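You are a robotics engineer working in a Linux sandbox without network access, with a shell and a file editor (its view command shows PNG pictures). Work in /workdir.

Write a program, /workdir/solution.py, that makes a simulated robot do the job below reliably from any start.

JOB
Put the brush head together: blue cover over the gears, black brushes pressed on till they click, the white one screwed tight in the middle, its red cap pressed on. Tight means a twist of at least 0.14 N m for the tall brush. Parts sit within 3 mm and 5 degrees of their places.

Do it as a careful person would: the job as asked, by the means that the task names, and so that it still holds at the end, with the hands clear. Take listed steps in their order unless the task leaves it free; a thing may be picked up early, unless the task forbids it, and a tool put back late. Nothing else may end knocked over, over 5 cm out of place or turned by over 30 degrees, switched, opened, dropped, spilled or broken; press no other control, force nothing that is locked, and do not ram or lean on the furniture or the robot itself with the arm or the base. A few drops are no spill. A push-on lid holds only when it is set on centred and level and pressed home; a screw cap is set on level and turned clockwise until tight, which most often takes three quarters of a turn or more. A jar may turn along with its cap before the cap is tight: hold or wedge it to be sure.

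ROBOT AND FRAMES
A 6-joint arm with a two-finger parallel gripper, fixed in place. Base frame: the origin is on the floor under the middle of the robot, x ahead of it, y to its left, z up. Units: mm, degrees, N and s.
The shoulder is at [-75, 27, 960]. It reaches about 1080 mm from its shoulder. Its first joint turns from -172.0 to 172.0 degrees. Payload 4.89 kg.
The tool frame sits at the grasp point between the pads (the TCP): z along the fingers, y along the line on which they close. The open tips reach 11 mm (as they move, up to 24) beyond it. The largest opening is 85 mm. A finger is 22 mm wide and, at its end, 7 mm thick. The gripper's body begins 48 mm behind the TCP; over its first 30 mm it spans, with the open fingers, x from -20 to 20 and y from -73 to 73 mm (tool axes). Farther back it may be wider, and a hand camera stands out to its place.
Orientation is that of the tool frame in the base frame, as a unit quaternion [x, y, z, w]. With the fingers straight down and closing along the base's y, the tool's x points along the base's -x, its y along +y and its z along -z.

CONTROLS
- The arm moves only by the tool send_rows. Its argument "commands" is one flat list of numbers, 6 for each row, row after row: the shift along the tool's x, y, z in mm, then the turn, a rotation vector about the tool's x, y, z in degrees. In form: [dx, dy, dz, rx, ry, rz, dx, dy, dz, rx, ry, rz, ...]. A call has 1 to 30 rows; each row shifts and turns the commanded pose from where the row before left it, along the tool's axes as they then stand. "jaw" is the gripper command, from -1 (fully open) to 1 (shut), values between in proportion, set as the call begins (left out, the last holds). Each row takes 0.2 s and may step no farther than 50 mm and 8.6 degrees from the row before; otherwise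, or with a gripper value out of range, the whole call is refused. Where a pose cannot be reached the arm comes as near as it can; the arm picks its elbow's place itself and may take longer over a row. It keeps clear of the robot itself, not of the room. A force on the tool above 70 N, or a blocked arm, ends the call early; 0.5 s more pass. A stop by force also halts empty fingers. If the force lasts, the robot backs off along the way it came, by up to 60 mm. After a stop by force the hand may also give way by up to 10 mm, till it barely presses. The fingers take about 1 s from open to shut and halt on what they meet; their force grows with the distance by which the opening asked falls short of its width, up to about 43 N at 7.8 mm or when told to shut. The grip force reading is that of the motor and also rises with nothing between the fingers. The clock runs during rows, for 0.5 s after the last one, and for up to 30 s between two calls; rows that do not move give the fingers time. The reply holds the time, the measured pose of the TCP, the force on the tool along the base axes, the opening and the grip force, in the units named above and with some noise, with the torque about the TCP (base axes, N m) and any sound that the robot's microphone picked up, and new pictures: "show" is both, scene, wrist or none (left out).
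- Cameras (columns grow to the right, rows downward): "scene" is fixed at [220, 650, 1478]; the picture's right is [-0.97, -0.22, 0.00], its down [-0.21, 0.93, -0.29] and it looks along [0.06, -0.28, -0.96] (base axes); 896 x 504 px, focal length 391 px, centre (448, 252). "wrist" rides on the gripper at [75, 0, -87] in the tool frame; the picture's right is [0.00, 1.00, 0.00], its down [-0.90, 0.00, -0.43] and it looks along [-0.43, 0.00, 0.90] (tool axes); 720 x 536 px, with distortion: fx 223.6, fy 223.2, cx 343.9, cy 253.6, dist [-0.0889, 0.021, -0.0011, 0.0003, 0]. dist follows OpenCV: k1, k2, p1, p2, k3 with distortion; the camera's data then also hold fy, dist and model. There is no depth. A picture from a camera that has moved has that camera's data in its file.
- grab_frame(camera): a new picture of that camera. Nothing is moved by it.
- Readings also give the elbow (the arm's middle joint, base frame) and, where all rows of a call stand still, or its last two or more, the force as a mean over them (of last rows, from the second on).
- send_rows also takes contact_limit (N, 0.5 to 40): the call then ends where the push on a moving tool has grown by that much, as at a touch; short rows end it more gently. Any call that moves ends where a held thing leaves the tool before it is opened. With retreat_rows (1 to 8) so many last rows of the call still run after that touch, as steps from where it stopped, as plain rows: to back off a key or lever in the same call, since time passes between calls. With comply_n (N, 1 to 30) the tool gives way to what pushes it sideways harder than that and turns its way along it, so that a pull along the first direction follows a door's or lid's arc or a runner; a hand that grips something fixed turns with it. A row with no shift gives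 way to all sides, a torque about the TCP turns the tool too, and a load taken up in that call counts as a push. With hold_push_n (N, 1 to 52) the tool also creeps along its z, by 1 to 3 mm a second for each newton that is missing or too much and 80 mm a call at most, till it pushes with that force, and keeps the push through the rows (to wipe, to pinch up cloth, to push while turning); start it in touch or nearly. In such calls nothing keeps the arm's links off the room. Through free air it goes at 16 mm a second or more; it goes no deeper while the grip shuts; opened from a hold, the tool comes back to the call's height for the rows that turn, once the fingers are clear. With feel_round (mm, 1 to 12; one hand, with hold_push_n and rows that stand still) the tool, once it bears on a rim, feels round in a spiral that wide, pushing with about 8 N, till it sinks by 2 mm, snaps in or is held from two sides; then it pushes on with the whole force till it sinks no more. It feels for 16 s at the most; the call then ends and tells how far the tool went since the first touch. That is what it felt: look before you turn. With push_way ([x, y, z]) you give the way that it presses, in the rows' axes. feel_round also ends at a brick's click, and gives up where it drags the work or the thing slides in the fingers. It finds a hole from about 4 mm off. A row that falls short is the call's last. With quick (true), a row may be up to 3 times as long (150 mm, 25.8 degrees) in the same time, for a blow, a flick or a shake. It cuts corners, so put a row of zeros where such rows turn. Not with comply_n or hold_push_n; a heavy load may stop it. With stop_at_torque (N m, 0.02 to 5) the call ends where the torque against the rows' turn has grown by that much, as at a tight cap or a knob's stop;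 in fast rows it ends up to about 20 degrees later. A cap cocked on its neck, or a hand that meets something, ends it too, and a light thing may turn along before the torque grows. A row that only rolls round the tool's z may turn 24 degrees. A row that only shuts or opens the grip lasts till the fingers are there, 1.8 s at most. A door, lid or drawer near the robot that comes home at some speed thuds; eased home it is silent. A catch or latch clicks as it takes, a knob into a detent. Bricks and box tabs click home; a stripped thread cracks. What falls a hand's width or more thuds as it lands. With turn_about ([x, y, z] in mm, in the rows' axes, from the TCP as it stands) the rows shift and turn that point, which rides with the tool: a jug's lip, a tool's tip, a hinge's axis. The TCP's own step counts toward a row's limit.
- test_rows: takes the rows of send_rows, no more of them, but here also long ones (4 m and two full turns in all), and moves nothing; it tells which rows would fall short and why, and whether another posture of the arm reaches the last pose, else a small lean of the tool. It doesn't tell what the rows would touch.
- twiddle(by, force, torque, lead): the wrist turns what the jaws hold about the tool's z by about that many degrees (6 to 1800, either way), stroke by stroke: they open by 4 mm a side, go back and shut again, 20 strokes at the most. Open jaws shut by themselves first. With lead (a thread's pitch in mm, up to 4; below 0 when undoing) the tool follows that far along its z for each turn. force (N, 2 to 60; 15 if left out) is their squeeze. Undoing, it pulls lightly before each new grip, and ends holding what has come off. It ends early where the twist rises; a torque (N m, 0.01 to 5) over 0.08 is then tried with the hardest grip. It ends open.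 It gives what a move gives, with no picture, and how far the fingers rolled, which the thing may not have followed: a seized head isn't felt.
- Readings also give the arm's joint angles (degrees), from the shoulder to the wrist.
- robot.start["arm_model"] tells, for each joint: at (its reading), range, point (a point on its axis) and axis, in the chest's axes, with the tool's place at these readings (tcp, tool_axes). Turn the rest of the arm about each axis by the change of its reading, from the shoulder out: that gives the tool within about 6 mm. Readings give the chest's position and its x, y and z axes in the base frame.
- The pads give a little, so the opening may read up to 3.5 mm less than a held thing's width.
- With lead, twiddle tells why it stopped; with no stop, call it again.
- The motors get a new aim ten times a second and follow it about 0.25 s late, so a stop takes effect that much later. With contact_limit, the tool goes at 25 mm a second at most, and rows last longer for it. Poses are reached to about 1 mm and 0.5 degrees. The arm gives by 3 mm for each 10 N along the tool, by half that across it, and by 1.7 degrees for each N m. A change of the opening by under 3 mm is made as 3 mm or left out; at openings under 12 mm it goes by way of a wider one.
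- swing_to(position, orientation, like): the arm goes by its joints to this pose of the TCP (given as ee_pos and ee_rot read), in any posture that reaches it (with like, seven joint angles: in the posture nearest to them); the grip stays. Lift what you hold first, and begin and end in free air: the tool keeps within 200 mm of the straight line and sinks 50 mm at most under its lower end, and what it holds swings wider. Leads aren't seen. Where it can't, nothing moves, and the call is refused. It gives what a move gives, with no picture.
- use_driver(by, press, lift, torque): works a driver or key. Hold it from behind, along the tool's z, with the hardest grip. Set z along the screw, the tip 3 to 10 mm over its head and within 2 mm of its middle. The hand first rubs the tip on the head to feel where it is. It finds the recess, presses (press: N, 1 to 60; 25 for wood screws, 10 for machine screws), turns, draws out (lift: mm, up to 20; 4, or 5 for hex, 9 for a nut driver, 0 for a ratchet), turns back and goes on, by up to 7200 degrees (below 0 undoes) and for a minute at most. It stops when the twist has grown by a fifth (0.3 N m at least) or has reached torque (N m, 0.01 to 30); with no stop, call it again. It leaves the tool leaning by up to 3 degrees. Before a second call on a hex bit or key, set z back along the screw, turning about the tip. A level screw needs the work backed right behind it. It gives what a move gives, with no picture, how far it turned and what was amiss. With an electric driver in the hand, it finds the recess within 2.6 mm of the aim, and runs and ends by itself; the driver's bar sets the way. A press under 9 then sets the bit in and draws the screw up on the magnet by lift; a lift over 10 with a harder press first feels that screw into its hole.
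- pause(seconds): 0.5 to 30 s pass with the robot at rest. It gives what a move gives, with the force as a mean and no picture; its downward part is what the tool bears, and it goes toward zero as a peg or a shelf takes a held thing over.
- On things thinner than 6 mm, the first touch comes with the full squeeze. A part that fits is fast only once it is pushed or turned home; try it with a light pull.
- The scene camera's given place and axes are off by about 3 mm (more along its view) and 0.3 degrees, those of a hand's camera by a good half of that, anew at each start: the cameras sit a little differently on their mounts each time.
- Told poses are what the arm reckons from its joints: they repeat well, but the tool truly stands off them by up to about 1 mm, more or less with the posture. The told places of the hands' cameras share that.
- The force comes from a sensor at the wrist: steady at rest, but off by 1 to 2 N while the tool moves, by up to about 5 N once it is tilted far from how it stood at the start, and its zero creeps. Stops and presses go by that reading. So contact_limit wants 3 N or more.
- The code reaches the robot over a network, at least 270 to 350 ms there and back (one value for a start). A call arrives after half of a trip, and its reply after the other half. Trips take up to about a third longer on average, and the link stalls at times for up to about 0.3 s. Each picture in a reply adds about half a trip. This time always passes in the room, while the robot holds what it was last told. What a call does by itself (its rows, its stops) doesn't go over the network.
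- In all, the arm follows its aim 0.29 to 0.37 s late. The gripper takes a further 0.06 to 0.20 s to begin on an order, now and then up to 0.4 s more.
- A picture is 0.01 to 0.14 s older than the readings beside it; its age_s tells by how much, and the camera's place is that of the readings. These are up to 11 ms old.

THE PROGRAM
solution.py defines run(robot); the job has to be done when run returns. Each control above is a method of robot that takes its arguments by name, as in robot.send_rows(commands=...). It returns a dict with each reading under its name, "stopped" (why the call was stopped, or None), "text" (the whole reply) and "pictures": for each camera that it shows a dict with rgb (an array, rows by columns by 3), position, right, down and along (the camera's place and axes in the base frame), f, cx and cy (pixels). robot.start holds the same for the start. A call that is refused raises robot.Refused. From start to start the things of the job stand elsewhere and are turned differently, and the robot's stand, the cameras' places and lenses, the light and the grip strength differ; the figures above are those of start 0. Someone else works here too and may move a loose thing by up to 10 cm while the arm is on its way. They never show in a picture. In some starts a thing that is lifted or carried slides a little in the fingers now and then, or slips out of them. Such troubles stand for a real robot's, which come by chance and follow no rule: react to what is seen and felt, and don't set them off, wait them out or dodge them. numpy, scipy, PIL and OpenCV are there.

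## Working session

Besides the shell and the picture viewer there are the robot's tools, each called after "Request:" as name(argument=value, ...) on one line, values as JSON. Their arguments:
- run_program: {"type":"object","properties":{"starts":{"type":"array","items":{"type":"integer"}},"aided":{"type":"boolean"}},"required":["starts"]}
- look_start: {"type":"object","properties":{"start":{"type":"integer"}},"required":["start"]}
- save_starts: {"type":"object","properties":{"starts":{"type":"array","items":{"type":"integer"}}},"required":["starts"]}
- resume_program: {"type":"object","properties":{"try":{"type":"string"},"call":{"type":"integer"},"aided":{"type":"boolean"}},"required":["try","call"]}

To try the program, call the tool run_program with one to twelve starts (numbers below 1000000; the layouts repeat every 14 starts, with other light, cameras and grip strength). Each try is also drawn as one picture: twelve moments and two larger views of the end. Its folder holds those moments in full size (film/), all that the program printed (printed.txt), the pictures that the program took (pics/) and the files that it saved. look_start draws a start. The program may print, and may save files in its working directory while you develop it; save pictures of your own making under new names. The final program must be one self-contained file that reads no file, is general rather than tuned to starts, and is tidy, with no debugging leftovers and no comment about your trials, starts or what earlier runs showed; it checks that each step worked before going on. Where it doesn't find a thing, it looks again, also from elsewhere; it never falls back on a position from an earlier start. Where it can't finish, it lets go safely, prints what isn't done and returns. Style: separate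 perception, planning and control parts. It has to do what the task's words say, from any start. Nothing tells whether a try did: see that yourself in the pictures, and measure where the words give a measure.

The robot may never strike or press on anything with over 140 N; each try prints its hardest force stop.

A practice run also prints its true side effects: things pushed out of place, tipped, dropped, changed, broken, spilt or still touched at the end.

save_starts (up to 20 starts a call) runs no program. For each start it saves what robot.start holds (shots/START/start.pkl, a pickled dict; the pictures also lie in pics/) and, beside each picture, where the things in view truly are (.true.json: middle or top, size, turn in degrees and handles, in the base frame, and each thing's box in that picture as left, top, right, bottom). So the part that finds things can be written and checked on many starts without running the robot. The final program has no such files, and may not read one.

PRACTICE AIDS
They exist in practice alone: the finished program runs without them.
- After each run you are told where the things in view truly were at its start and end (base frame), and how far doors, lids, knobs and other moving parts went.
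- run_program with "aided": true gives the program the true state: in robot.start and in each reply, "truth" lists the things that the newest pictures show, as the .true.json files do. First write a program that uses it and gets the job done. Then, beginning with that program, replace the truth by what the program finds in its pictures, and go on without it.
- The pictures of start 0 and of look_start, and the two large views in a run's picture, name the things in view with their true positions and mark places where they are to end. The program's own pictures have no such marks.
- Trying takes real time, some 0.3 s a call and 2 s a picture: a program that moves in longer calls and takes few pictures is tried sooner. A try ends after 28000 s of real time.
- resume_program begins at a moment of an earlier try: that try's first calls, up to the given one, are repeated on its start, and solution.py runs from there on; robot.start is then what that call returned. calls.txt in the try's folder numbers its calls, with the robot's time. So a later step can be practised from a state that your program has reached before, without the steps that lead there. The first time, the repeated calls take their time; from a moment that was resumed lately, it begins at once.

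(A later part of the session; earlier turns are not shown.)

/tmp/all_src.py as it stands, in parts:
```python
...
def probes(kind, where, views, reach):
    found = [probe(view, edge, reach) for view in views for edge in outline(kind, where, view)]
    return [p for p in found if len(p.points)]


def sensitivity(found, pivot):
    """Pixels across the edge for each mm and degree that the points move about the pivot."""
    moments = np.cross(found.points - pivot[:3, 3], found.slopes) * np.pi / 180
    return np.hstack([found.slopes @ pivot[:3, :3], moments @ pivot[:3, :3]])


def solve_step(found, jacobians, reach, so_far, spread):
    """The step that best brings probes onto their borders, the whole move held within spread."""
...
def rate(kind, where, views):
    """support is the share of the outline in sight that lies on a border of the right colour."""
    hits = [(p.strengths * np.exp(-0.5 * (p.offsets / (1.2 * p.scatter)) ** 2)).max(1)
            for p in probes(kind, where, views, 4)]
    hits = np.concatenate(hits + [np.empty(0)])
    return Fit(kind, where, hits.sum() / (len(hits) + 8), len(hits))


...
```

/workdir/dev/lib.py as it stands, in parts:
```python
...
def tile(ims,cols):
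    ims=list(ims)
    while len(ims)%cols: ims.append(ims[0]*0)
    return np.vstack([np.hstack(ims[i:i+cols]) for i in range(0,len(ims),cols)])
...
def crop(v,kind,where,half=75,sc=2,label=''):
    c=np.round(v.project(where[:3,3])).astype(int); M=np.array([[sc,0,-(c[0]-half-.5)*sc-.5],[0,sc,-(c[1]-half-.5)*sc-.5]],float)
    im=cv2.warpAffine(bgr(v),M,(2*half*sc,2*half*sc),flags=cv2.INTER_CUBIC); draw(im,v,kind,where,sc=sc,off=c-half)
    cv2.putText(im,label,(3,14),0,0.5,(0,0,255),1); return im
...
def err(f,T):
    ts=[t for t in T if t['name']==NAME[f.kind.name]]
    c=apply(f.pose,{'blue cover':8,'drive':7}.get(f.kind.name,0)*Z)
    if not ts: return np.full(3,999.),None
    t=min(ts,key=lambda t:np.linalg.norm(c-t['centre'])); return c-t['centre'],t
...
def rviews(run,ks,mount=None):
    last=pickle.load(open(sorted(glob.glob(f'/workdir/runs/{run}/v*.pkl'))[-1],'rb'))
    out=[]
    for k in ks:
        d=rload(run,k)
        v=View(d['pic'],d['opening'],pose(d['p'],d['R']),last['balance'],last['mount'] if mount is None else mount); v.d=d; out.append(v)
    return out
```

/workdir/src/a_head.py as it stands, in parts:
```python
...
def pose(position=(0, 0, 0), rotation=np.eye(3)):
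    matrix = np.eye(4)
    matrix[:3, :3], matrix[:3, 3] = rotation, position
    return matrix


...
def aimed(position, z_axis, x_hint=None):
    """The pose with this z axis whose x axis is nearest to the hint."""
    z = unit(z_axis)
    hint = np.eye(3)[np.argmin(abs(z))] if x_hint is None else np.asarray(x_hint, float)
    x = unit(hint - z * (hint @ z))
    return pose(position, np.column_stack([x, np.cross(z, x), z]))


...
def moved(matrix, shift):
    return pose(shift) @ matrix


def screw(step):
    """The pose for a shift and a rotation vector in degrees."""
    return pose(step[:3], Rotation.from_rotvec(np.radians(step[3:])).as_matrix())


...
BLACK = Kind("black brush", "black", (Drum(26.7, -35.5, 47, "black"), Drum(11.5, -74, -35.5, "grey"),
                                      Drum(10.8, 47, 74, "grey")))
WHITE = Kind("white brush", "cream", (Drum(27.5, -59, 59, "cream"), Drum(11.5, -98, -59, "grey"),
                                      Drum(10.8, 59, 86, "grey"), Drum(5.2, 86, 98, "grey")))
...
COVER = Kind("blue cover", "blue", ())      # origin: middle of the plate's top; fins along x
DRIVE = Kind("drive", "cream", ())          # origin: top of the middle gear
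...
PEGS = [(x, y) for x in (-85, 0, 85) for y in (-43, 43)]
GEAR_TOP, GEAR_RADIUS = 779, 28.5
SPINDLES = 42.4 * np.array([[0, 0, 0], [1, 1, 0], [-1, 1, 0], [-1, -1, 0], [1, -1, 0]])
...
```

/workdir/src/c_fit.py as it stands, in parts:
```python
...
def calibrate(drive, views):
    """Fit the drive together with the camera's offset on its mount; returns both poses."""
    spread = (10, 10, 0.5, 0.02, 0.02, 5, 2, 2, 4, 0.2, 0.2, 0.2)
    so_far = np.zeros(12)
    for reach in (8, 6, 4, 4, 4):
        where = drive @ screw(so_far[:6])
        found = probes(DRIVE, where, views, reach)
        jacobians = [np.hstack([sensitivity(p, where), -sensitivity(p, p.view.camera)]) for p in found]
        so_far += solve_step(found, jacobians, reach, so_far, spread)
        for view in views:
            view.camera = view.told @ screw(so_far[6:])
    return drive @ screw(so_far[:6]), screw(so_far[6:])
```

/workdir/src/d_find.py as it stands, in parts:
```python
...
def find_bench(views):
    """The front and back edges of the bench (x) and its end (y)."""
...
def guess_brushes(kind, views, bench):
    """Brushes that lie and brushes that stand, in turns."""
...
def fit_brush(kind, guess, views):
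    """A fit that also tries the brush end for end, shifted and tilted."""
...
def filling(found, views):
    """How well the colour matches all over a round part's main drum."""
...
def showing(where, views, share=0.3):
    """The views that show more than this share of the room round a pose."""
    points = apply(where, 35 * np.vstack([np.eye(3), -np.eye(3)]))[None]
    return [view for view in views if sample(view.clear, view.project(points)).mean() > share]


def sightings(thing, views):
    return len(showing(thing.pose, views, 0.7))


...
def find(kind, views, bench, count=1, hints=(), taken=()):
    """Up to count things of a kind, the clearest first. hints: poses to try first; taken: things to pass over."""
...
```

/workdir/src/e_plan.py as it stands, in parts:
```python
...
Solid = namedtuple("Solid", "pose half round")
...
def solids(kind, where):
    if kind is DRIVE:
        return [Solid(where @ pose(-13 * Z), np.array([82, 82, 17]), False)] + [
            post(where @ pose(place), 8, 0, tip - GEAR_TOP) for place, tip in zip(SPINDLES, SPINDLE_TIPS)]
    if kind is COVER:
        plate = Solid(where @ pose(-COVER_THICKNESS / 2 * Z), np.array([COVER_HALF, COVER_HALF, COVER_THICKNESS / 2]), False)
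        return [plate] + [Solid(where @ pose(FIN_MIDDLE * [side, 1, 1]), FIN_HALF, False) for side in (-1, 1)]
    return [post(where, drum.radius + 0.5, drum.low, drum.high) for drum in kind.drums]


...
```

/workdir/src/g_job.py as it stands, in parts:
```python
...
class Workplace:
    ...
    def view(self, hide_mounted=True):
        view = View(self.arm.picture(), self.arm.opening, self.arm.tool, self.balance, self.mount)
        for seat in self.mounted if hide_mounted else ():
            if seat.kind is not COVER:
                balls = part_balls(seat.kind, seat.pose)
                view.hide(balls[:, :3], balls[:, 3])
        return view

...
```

Request:
run_program(starts=[14,15,17,18,19,20,21], aided=true)

```text
start 14: the program ran to its end; ended at 58 s after 22 calls; force stops 0; side effects: none; picture: runs/014_start14/film.png
truly, at the start (base frame, mm): brush drive middle [372.0, 692.0, 786.0], turned -179.0 degrees; gear cover middle [450.0, 956.0, 775.0], turned 77.0 degrees; short brush middle [583.0, 684.0, 777.0], turned -1.0 degrees; short brush middle [381.0, 441.0, 785.0], turned -152.0 degrees; short brush middle [331.0, 528.0, 777.0], turned -125.0 degrees; short brush middle [606.0, 353.0, 777.0], turned -106.0 degrees; tall brush middle [337.0, 356.0, 782.0], turned 129.0 degrees; bumper cap middle [495.0, 600.0, 767.0], turned -113.0 degrees; brush head brush board middle [470.0, 465.0, 762.0], turned -90.0 degrees
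truly, at the end (base frame, mm): brush drive middle [372.0, 692.0, 786.0], turned -179.0 degrees; gear cover middle [450.0, 956.0, 775.0], turned 77.0 degrees; short brush middle [583.0, 684.0, 777.0], turned -1.0 degrees; short brush middle [331.0, 528.0, 777.0], turned -125.0 degrees; short brush middle [606.0, 353.0, 777.0], turned -106.0 degrees; tall brush middle [337.0, 356.0, 782.0], turned 129.0 degrees; bumper cap middle [495.0, 600.0, 767.0], turned -113.0 degrees; brush head cover board middle [532.0, 920.0, 758.0], turned -91.0 degrees; brush head brush board middle [470.0, 465.0, 762.0], turned -90.0 degrees
truly, parts that move: cutlery burnisher power switch turns from 0 (shut) to 90 (open) degrees: 90 at the start, 90 to 90 on the way, 90 at the end; cutlery burnisher lid turns from 0 (shut) to 83 (open) degrees: -0 at the start, -0 to -0 on the way, -0 at the end
[  18 #12 p5] note 6 blue  [450.7 953.9 768.1] ax[-11  -4  99] s0.83 | black [582.  683.  776.1] ax[100  -2   1] s0.82 | black [606.3 351.  775.6] ax[-28 -96   1] s0.80 | black [330.3 525.  777. ] ax[ 82 -57  -1] s0.75 | black [380.8 439.3 785.2] ax[-95 -25 -17] s0.70 | white [336.4 353.5 780.4] ax[-84 -54  -8] s0.70 | red c [494.8 599.1 766.5] ax[ 0 41 91] s0.79
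[  57 #22 p9] drive Bench(front=284.0, back=666.0, end=20.0) [372.6 692.4 780.8] 1.3 mount [-1.33, -0.56, 2.49, -0.29, 0.07, 0.14]
[  57 #22 p9] note 6 blue  [451.5 957.1 767.4] ax[-11  -4  99] s0.83 | black [582.9 685.2 774.9] ax[100  -1   0] s0.81 | black [607.  353.2 773.3] ax[-28 -96   1] s0.80 | black [330.9 527.8 775. ] ax[ 82 -57  -1] s0.75 | black [381.6 441.9 783.4] ax[-95 -25 -17] s0.70 | white [337.2 356.1 778.8] ax[-84 -54  -8] s0.68 | red c [495.5 601.8 765.1] ax[-1 47 88] s0.81

start 15: the program ran to its end; ended at 58 s after 22 calls; force stops 0; side effects: none; picture: runs/014_start15/film.png
truly, at the start (base frame, mm): brush drive middle [553.0, 632.0, 786.0], turned -90.0 degrees; gear cover middle [525.0, 917.0, 778.0], turned 96.0 degrees; short brush middle [633.0, 522.0, 777.0], turned 111.0 degrees; short brush middle [517.0, 307.0, 786.0], turned -66.0 degrees; short brush middle [678.0, 391.0, 780.0], turned 65.0 degrees; short brush middle [610.0, 216.0, 784.0], turned -155.0 degrees; tall brush middle [394.0, 448.0, 778.0], turned -90.0 degrees; bumper cap middle [609.0, 303.0, 770.0], turned -76.0 degrees; brush head brush board middle [544.0, 346.0, 762.0], turned -91.0 degrees
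truly, at the end (base frame, mm): brush drive middle [553.0, 632.0, 786.0], turned -90.0 degrees; gear cover middle [525.0, 917.0, 778.0], turned 96.0 degrees; short brush middle [633.0, 522.0, 777.0], turned 111.0 degrees; tall brush middle [394.0, 448.0, 778.0], turned -90.0 degrees; brush head cover board middle [485.0, 857.0, 758.0], turned -117.0 degrees; water glass middle [870.0, 754.0, 903.0], turned -178.0 degrees; brush head brush board middle [544.0, 346.0, 762.0], turned -91.0 degrees; water glass middle [871.0, 846.0, 903.0], turned -178.0 degrees; water glass middle [961.0, 754.0, 903.0], turned 177.0 degrees; water glass middle [957.0, 844.0, 903.0], turned -179.0 degrees
[  19 #12 p5] note 6 blue  [523.8 914.7 769.8] ax[ 6 14 99] s0.71 | black [609.1 214.7 780.7] ax[-57 -81 -14] s0.80 | black [631.8 520.4 775.5] ax[-93 -35  -1] s0.75 | black [516.3 306.2 782.4] ax[ 33 -94  -2] s0.74 | black [676.4 390.1 778.2] ax[-93  37   9] s0.72 | white [392.4 447.  776.7] ax[  0 100  -1] s0.74 | red c [608.7 301.8 770.8] ax[-8 -8 99] s0.75
[  57 #22 p9] drive Bench(front=332.0, back=714.0, end=-76.0) [553.4 631.7 780.6] 0.3 mount [-1.65, -0.49, 0.9, -0.17, 0.04, -0.09]
[  57 #22 p9] note 6 blue  [525.2 915.9 769.8] ax[ 6 14 99] s0.71 | black [610.7 215.8 779.7] ax[-57 -81 -14] s0.79 | black [633.4 521.8 774.7] ax[-93 -36  -1] s0.75 | black [517.8 306.9 782.2] ax[ 34 -94  -2] s0.74 | black [678.1 391.3 777.2] ax[-93  36   9] s0.71 | white [394.  447.8 775.6] ax[  0 100   0] s0.72 | red c [610.2 303.  770. ] ax[-9 -8 99] s0.76

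start 17: the program ran to its end; ended at 57 s after 22 calls; force stops 0; side effects: none; picture: runs/014_start17/film.png
truly, at the start (base frame, mm): brush drive middle [504.0, 673.0, 786.0], turned -85.0 degrees; gear cover middle [445.0, 948.0, 779.0], turned -49.0 degrees; short brush middle [394.0, 342.0, 785.0], turned -54.0 degrees; short brush middle [501.0, 316.0, 832.0], turned 123.0 degrees; short brush middle [341.0, 545.0, 777.0], turned 95.0 degrees; short brush middle [637.0, 240.0, 777.0], turned -51.0 degrees; tall brush middle [652.0, 482.0, 778.0], turned -20.0 degrees; bumper cap middle [473.0, 217.0, 762.0], turned 90.0 degrees
truly, at the end (base frame, mm): brush drive middle [504.0, 673.0, 786.0], turned -85.0 degrees; gear cover middle [445.0, 948.0, 779.0], turned -49.0 degrees; short brush middle [394.0, 342.0, 785.0], turned -54.0 degrees; short brush middle [341.0, 545.0, 777.0], turned 95.0 degrees; short brush middle [637.0, 240.0, 777.0], turned -51.0 degrees; tall brush middle [652.0, 482.0, 778.0], turned -20.0 degrees; brush head cover board middle [471.0, 893.0, 758.0], turned -96.0 degrees; water glass middle [820.0, 804.0, 903.0], turned -178.0 degrees; brush head brush board middle [476.0, 405.0, 762.0], turned -91.0 degrees; water glass middle [821.0, 896.0, 903.0], turned -178.0 degrees; water glass middle [911.0, 804.0, 903.0], turned 177.0 degrees; water glass middle [907.0, 894.0, 903.0], turned -179.0 degrees
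truly, parts that move: cutlery burnisher power switch turns from 0 (shut) to 90 (open) degrees: 90 at the start, 90 to 90 on the way, 90 at the end; cutlery burnisher lid turns from 0 (shut) to 83 (open) degrees: -0 at the start, -0 to -0 on the way, -0 at the end
[  20 #12 p5] note 6 blue  [446.5 948.  766.8] ax[ -1  -7 100] s0.91 | black [501.6 314.9 828.6] ax[  1   0 100] s0.83 | black [637.8 238.1 773.2] ax[75 66  0] s0.77 | black [394.9 340.5 780.3] ax[85 53  0] s0.76 | black [341.1 543.8 772.7] ax[   9 -100   -1] s0.72 | white [653.6 480.7 775.3] ax[-33 -94   3] s0.68 | red c [473.7 215.4 757.7] ax[14  2 99] s0.66
[  57 #22 p9] drive Bench(front=288.0, back=670.0, end=-28.0) [505.2 673.7 779.6] 4.5 mount [0.33, -0.49, 0.27, -0.38, -0.03, 0.07]
[  57 #22 p9] note 6 blue  [446.7 949.3 769.5] ax[ -1  -7 100] s0.91 | black [501.4 316.6 828.7] ax[  0  -1 100] s0.83 | black [637.5 240.  772.3] ax[76 66  0] s0.78 | black [394.8 342.7 780.8] ax[85 53  0] s0.76 | black [340.6 546.2 772.5] ax[   9 -100   -1] s0.72 | white [653.3 482.4 774.3] ax[-33 -95   1] s0.68 | red c [473.3 217.7 757.1] ax[13  1 99] s0.66

start 18: the program ran to its end; ended at 58 s after 22 calls; force stops 0; side effects: none; picture: runs/014_start18/film.png
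truly, at the start (base frame, mm): brush drive middle [574.0, 592.0, 786.0], turned 86.0 degrees; gear cover middle [512.0, 840.0, 776.0], turned -85.0 degrees; short brush middle [529.0, 418.0, 785.0], turned 51.0 degrees; short brush middle [431.0, 308.0, 777.0], turned 85.0 degrees; short brush middle [537.0, 341.0, 832.0], turned 84.0 degrees; short brush middle [772.0, 259.0, 776.0], turned -176.0 degrees; tall brush middle [550.0, 261.0, 786.0], turned 146.0 degrees; bumper cap middle [449.0, 544.0, 762.0], turned 164.0 degrees; brush head brush board middle [570.0, 365.0, 762.0], turned -90.0 degrees
truly, at the end (base frame, mm): brush drive middle [574.0, 592.0, 786.0], turned 86.0 degrees; gear cover middle [512.0, 840.0, 776.0], turned -85.0 degrees; short brush middle [529.0, 418.0, 785.0], turned 51.0 degrees; short brush middle [431.0, 308.0, 777.0], turned 85.0 degrees; short brush middle [537.0, 341.0, 832.0], turned 84.0 degrees; short brush middle [772.0, 259.0, 776.0], turned -176.0 degrees; tall brush middle [550.0, 261.0, 786.0], turned 146.0 degrees; bumper cap middle [449.0, 544.0, 762.0], turned 164.0 degrees; brush head cover board middle [570.0, 820.0, 758.0], turned -90.0 degrees; brush head brush board middle [570.0, 365.0, 762.0], turned -90.0 degrees; water glass middle [920.0, 754.0, 903.0], turned -178.0 degrees; water glass middle [921.0, 846.0, 903.0], turned -178.0 degrees; doser leaflet middle [549.0, 610.0, 543.0], turned -90.0 degrees; water glass middle [1011.0, 754.0, 903.0], turned 177.0 degrees
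[  19 #12 p5] note 6 blue  [513.5 843.7 766.4] ax[  0  -6 100] s0.85 | black [430.9 310.5 772.4] ax[  -9 -100   -1] s0.81 | black [537.7 343.1 829.4] ax[  0   0 100] s0.76 | black [775.8 260.9 770.3] ax[ -5 100  -1] s0.70 | black [529.7 420.4 780.4] ax[ 78 -63  -1] s0.65 | white [550.9 263.  780.2] ax[-56 -83   1] s0.76 | red c [449.9 546.8 759.5] ax[10  5 99] s0.71
[  58 #22 p9] drive Bench(front=384.0, back=766.0, end=-72.0) [574.5 593.  779.9] 86.4 mount [0.2, -1.38, -0.81, -0.1, 0.08, -0.15]
[  58 #22 p9] note 6 blue  [512.8 842.6 767.2] ax[  0  -6 100] s0.87 | black [430.6 309.2 772.7] ax[  -9 -100   -1] s0.82 | black [537.2 342.  829.7] ax[  0   0 100] s0.78 | black [775.4 260.7 770.5] ax[ -5 100  -1] s0.70 | black [529.3 419.4 780.9] ax[ 78 -63  -1] s0.66 | white [550.5 262.1 780.7] ax[-56 -83   1] s0.76 | red c [449.3 545.9 759.6] ax[  6   4 100] s0.71

start 19: the program ran to its end; ended at 58 s after 22 calls; force stops 0; side effects: none; picture: runs/014_start19/film.png
truly, at the start (base frame, mm): brush drive middle [543.0, 613.0, 786.0], turned 18.0 degrees; gear cover middle [415.0, 847.0, 774.0], turned -175.0 degrees; short brush middle [598.0, 396.0, 777.0], turned 164.0 degrees; short brush middle [334.0, 559.0, 777.0], turned 165.0 degrees; short brush middle [347.0, 375.0, 777.0], turned -59.0 degrees; short brush middle [600.0, 276.0, 780.0], turned 54.0 degrees; tall brush middle [482.0, 368.0, 786.0], turned -26.0 degrees; bumper cap middle [378.0, 275.0, 768.0], turned -174.0 degrees; cutlery burnisher power switch middle [830.0, 9.0, 935.0], turned to 90.0 degrees (shut 0.0, open 90.0); cutlery burnisher lid middle [980.0, 242.0, 1107.0], turned to -0.0 degrees (shut 0.0, open 83.0)
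truly, at the end (base frame, mm): brush drive middle [543.0, 613.0, 786.0], turned 18.0 degrees; gear cover middle [415.0, 847.0, 774.0], turned -175.0 degrees; short brush middle [598.0, 396.0, 777.0], turned 164.0 degrees; short brush middle [334.0, 559.0, 777.0], turned 165.0 degrees; short brush middle [347.0, 375.0, 777.0], turned -59.0 degrees; short brush middle [600.0, 276.0, 780.0], turned 54.0 degrees; tall brush middle [482.0, 368.0, 786.0], turned -26.0 degrees; bumper cap middle [378.0, 275.0, 768.0], turned -174.0 degrees; brush head cover board middle [514.0, 860.0, 758.0], turned -73.0 degrees; water glass middle [820.0, 754.0, 903.0], turned -178.0 degrees; brush head brush board middle [470.0, 365.0, 762.0], turned -90.0 degrees; water glass middle [821.0, 846.0, 903.0], turned -178.0 degrees; water glass middle [911.0, 754.0, 903.0], turned 177.0 degrees; water glass middle [907.0, 844.0, 903.0], turned -179.0 degrees
truly, parts that move: cutlery burnisher power switch turns from 0 (shut) to 90 (open) degrees: 90 at the start, 90 to 90 on the way, 90 at the end; cutlery burnisher lid turns from 0 (shut) to 83 (open) degrees: -0 at the start, -0 to -0 on the way, -0 at the end
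[  20 #12 p5] note 6 blue  [415.5 845.5 766.2] ax[-13  -3  99] s0.80 | black [599.1 275.4 778.6] ax[-82  57   6] s0.77 | black [345.8 372.4 776.1] ax[-51  86   0] s0.77 | black [596.9 394.8 776. ] ax[-26 -97   0] s0.76 | black [333.8 556.6 776.1] ax[-97  25  -1] s0.75 | white [480.6 366.3 784.8] ax[43 90  0] s0.73 | red c [378.4 273.4 769.8] ax[ -2   6 100] s0.72
[  58 #22 p9] drive Bench(front=284.0, back=666.0, end=-80.0) [543.4 612.2 781.2] 18.4 mount [-1.99, -1.44, 1.5, -0.3, 0.01, 0.02]
[  58 #22 p9] note 6 blue  [417.5 847.3 765.6] ax[-13  -3  99] s0.79 | black [600.9 276.5 777. ] ax[-82  57   7] s0.77 | black [347.8 373.7 774.5] ax[-51  86   0] s0.76 | black [598.8 396.  774.4] ax[-26 -97   0] s0.75 | black [335.7 558.  774.4] ax[-97  25  -1] s0.75 | white [482.6 367.3 783.6] ax[43 90  0] s0.72 | red c [380.5 274.6 768.4] ax[ -1   6 100] s0.71

start 20: the program ran to its end; ended at 60 s after 22 calls; force stops 0; side effects: none; picture: runs/014_start20/film.png
truly, at the start (base frame, mm): brush drive middle [520.0, 672.0, 786.0], turned 8.0 degrees; gear cover middle [431.0, 943.0, 779.0], turned -134.0 degrees; short brush middle [374.0, 417.0, 785.0], turned -34.0 degrees; short brush middle [596.0, 462.0, 777.0], turned -71.0 degrees; short brush middle [386.0, 591.0, 776.0], turned 70.0 degrees; short brush middle [555.0, 241.0, 777.0], turned 22.0 degrees; tall brush middle [477.0, 453.0, 856.0], turned 158.0 degrees; bumper cap middle [334.0, 666.0, 762.0], turned 19.0 degrees; cutlery burnisher power switch middle [830.0, 59.0, 935.0], turned to 90.0 degrees (shut 0.0, open 90.0)
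truly, at the end (base frame, mm): brush drive middle [520.0, 672.0, 786.0], turned 8.0 degrees; gear cover middle [431.0, 943.0, 779.0], turned -134.0 degrees; short brush middle [374.0, 417.0, 785.0], turned -34.0 degrees; short brush middle [596.0, 462.0, 777.0], turned -71.0 degrees; short brush middle [386.0, 591.0, 776.0], turned 70.0 degrees; short brush middle [555.0, 241.0, 777.0], turned 22.0 degrees; tall brush middle [477.0, 453.0, 856.0], turned 158.0 degrees; bumper cap middle [334.0, 666.0, 762.0], turned 19.0 degrees; brush head cover board middle [466.0, 906.0, 758.0], turned -90.0 degrees; water glass middle [820.0, 804.0, 903.0], turned -178.0 degrees; brush head brush board middle [454.0, 423.0, 762.0], turned -90.0 degrees; water glass middle [821.0, 896.0, 903.0], turned -178.0 degrees; water glass middle [911.0, 804.0, 903.0], turned 177.0 degrees; water glass middle [907.0, 894.0, 903.0], turned -179.0 degrees; doser leaflet middle [449.0, 660.0, 543.0], turned -90.0 degrees
truly, parts that move: cutlery burnisher power switch turns from 0 (shut) to 90 (open) degrees: 90 at the start, 90 to 90 on the way, 90 at the end; cutlery burnisher lid turns from 0 (shut) to 83 (open) degrees: -0 at the start, -0 to -0 on the way, -0 at the end
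[  20 #12 p5] note 6 blue  [430.6 937.8 773. ] ax[  0   2 100] s0.82 | black [553.4 236.8 777.7] ax[93 38 -1] s0.79 | black [595.  458.3 776.7] ax[-33  94  -1] s0.79 | black [384.8 587.3 777.1] ax[ 94 -34  -1] s0.66 | white [475.9 449.5 857.9] ax[  0   0 100] s0.75 | red c [332.5 662.4 763.7] ax[ 22 -15  97] s0.83
[  59 #22 p9] drive Bench(front=284.0, back=666.0, end=-32.0) [520.1 670.5 782.1] 7.5 mount [-1.55, 0.26, 2.32, -0.31, 0.01, -0.11]
[  59 #22 p9] note 6 blue  [432.  941.4 772.6] ax[  0   1 100] s0.82 | black [596.5 461.5 775.6] ax[-33  94   0] s0.79 | black [555.2 240.  775.7] ax[93 38  0] s0.79 | black [386.6 590.3 775.7] ax[ 94 -34   0] s0.65 | white [477.4 451.9 856.5] ax[  0  -1 100] s0.76 | red c [334.1 665.3 762.6] ax[ 22 -16  96] s0.82

start 21: the program ran to its end; ended at 57 s after 22 calls; force stops 0; side effects: none; picture: runs/014_start21/film.png
truly, at the start (base frame, mm): brush drive middle [498.0, 607.0, 786.0], turned -80.0 degrees; gear cover middle [425.0, 867.0, 778.0], turned -4.0 degrees; short brush middle [477.0, 361.0, 784.0], turned -150.0 degrees; short brush middle [390.0, 210.0, 780.0], turned 26.0 degrees; short brush middle [611.0, 287.0, 777.0], turned 166.0 degrees; short brush middle [315.0, 285.0, 777.0], turned -152.0 degrees; tall brush middle [603.0, 446.0, 782.0], turned 66.0 degrees; bumper cap middle [558.0, 199.0, 762.0], turned -108.0 degrees; brush head brush board middle [470.0, 365.0, 762.0], turned -90.0 degrees
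truly, at the end (base frame, mm): brush drive middle [498.0, 607.0, 786.0], turned -80.0 degrees; gear cover middle [425.0, 867.0, 778.0], turned -4.0 degrees; short brush middle [316.0, 285.0, 777.0], turned -153.0 degrees; tall brush middle [605.0, 449.0, 782.0], turned 65.0 degrees; brush head cover board middle [493.0, 877.0, 758.0], turned -70.0 degrees; brush head brush board middle [470.0, 365.0, 762.0], turned -90.0 degrees; water glass middle [820.0, 754.0, 903.0], turned -178.0 degrees; water glass middle [821.0, 846.0, 903.0], turned -178.0 degrees
truly, parts that move: cutlery burnisher power switch turns from 0 (shut) to 90 (open) degrees: 90 at the start, 90 to 90 on the way, 90 at the end
[  18 #12 p5] note 6 blue  [426.8 868.2 765.5] ax[-14  -5  99] s0.82 | black [476.5 360.4 779.1] ax[ 51 -86   0] s0.81 | black [611.3 287.  772.5] ax[ 97 -24  -1] s0.80 | black [389.1 208.5 775.2] ax[-27  96   8] s0.76 | black [314.7 283.9 772.7] ax[ 45 -89  -2] s0.68 | white [604.9 447.1 778.2] ax[-93  37   6] s0.75 | red c [558.4 197.9 758.2] ax[ -2   6 100] s0.77
[  56 #22 p9] drive Bench(front=284.0, back=666.0, end=-76.0) [498.5 606.4 778.9] 10.1 mount [-0.15, -2.02, -0.0, -0.4, 0.06, 0.01]
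[  56 #22 p9] note 6 blue  [426.8 868.5 767.4] ax[-15  -5  99] s0.82 | black [476.4 361.  779.1] ax[ 51 -86   0] s0.80 | black [611.  287.7 772.1] ax[ 97 -24  -2] s0.79 | black [389.  209.2 774.6] ax[-27  96   8] s0.76 | black [314.7 284.5 772.2] ax[ 45 -89  -3] s0.68 | white [604.7 447.7 778.4] ax[-93  37   7] s0.75 | red c [558.2 198.7 756.8] ax[ -5   5 100] s0.77
```

```bash
cd /workdir && cat > /tmp/t.py <<'EOF'
exec(open('/workdir/dev/lib.py').read())
np.set_printoptions(precision=2)
for s in [14,15,17,18,19,20,21]:
    run=f'014_start{s}'
    V=rviews(run,range(10)); T={}
    for v in V:
        for t in v.d['truth']: T[(t['name'],tuple(t['centre']))]=t
    T=list(T.values()); b=find_bench(V[:6])
    things=find(DRIVE,V,b)+find(BLACK,V,b,4)+find(WHITE,V,b)+find(COVER,V,b)
    poses=[]
    for f in things:
        e,t=err(f,T); poses.append(moved(f.pose,-e*([1,1,0] if f.kind is DRIVE else 1)))
    n=len(things)
    spread=np.r_[np.concatenate([(.3,.3,10,.02,.02,3) if f.kind is DRIVE else (.3,.3,.3,3,3,3) for f in things]),5,5,8,1,1,1,0.02,0.02]
    so=np.zeros(len(spread)); f0=V[0].focal.copy()
    for reach in (8,6,4,4,4,4):
        found=[];J=[]
        for i,f in enumerate(things):
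            w=poses[i]@screw(so[6*i:6*i+6])
            for p in probes(f.kind,w,V,reach):
                j=np.zeros((len(p.points),len(spread))); j[:,6*i:6*i+6]=sensitivity(p,w); j[:,6*n:6*n+6]=-sensitivity(p,p.view.camera)
                loc=(p.points-p.view.eye)@p.view.camera[:3,:3]; j[:,-2]=((p.slopes@p.view.camera[:3,:3])*loc*[1,1,0]).sum(1)
                found.append(p);J.append(j)
        so+=solve_step(found,J,reach,so,spread)
        for v in V: v.camera=v.told@screw(so[6*n:6*n+6]); v.focal=f0*(1+so[-2])
    print(s,'gear top %.1f'%(poses[0]@screw(so[:6]))[2,3],'mount',so[6*n:6*n+6],'focal %.4f'%so[-2],'f',f0, [round(rate(f.kind,poses[i]@screw(so[6*i:6*i+6]),V).support,2) for i,f in enumerate(things)])
EOF
time python /tmp/t.py
```

```text
14 gear top 781.6 mount [-0.5   0.3   1.57 -0.2  -0.1   0.1 ] focal -0.0010 f [223.6 223.2] [np.float64(0.52), np.float64(0.76), np.float64(0.78), np.float64(0.68), np.float64(0.7), np.float64(0.65), np.float64(0.75)]
15 gear top 781.8 mount [-1.67  0.53 -0.2  -0.05  0.05 -0.06] focal -0.0013 f [223.6 223.2] [np.float64(0.59), np.float64(0.77), np.float64(0.72), np.float64(0.69), np.float64(0.71), np.float64(0.68), np.float64(0.64)]
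17 gear top 782.5 mount [ 0.54  0.81 -2.63 -0.3  -0.02  0.05] focal 0.0006 f [223.6 223.2] [np.float64(0.55), np.float64(0.82), np.float64(0.78), np.float64(0.76), np.float64(0.69), np.float64(0.64), np.float64(0.84)]
18 gear top 782.2 mount [ 0.24 -0.07 -2.43  0.05  0.12 -0.2 ] focal -0.0024 f [223.6 223.2] [np.float64(0.61), np.float64(0.8), np.float64(0.72), np.float64(0.68), np.float64(0.7), np.float64(0.79)]
19 gear top 781.9 mount [-2.69 -0.56  0.4  -0.23  0.15  0.15] focal 0.0002 f [223.6 223.2] [np.float64(0.56), np.float64(0.73), np.float64(0.69), np.float64(0.74), np.float64(0.72), np.float64(0.7), np.float64(0.73)]
20 gear top 781.7 mount [-1.59  0.73  2.31 -0.25  0.01 -0.1 ] focal 0.0005 f [223.6 223.2] [np.float64(0.51), np.float64(0.77), np.float64(0.75), np.float64(0.67), np.float64(0.67), np.float64(0.79)]
21 gear top 781.8 mount [-0.4  -0.63 -2.99 -0.35  0.12  0.02] focal -0.0002 f [223.6 223.2] [np.float64(0.51), np.float64(0.74), np.float64(0.75), np.float64(0.75), np.float64(0.67), np.float64(0.66), np.float64(0.77)]
real	1m20.745s
user	1m23.670s
sys	0m0.471s
```

```bash
cd /workdir && python - <<'EOF'
p='src/a_head.py'; s=open(p).read()
s=s.replace("GEAR_TOP, GEAR_RADIUS = 779, 28.5","GEAR_TOP, GEAR_RADIUS = 782, 28.5"); open(p,'w').write(s)
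p='src/e_plan.py'; s=open(p).read()
s=s.replace("Solid(where @ pose(-13 * Z), np.array([82, 82, 17]), False)","Solid(where @ pose(-16 * Z), np.array([82, 82, 17]), False)"); open(p,'w').write(s)
p='src/c_fit.py'; s=open(p).read()
s=s.replace("""    spread = (10, 10, 0.5, 0.02, 0.02, 5, 2, 2, 4, 0.2, 0.2, 0.2)
""","""    spread = (10, 10, 0.05, 0.02, 0.02, 5, 2, 2, 4, 0.2, 0.2, 0.2)
    drive = moved(drive, (GEAR_TOP - drive[2, 3]) * Z)
"""); open(p,'w').write(s)
EOF
cat > /tmp/t.py <<'EOF'
exec(open('/workdir/dev/lib.py').read())
V=rviews('014_start20',range(6)); b=find_bench(V)
G=guess_brushes(BLACK,V,b)
for g in G:
    if np.hypot(g[0,3]-374,g[1,3]-417)<60:
        f=fit_brush(BLACK,g,showing(g,V)); print(g[:3,3],g[:3,2]*100,f.pose[:3,3],f.pose[:3,2]*100,f.support,filling(f,V),sightings(f,V))
P=aimed((374,417,785),(.56,.83,0))
cv2.imwrite('/tmp/a.png',tile([crop(v,BLACK,P,half=75) for v in V[:5]],5))
EOF
time python /tmp/t.py
```

```text
[396. 404. 832.] [  0.   0. 100.] [389.8 409.6 828.1] [-2.1 -6.8 99.7] 0.3087739958573571 0.7660081852117234 2
[362.9 399.  780. ] [-50.   86.6   0. ] [359.5 404.1 787.2] [-50.7  86.2   1.4] 0.19746983957242906 0.78727557208087 3
real	0m1.975s
user	0m2.041s
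sys	0m0.096s
```

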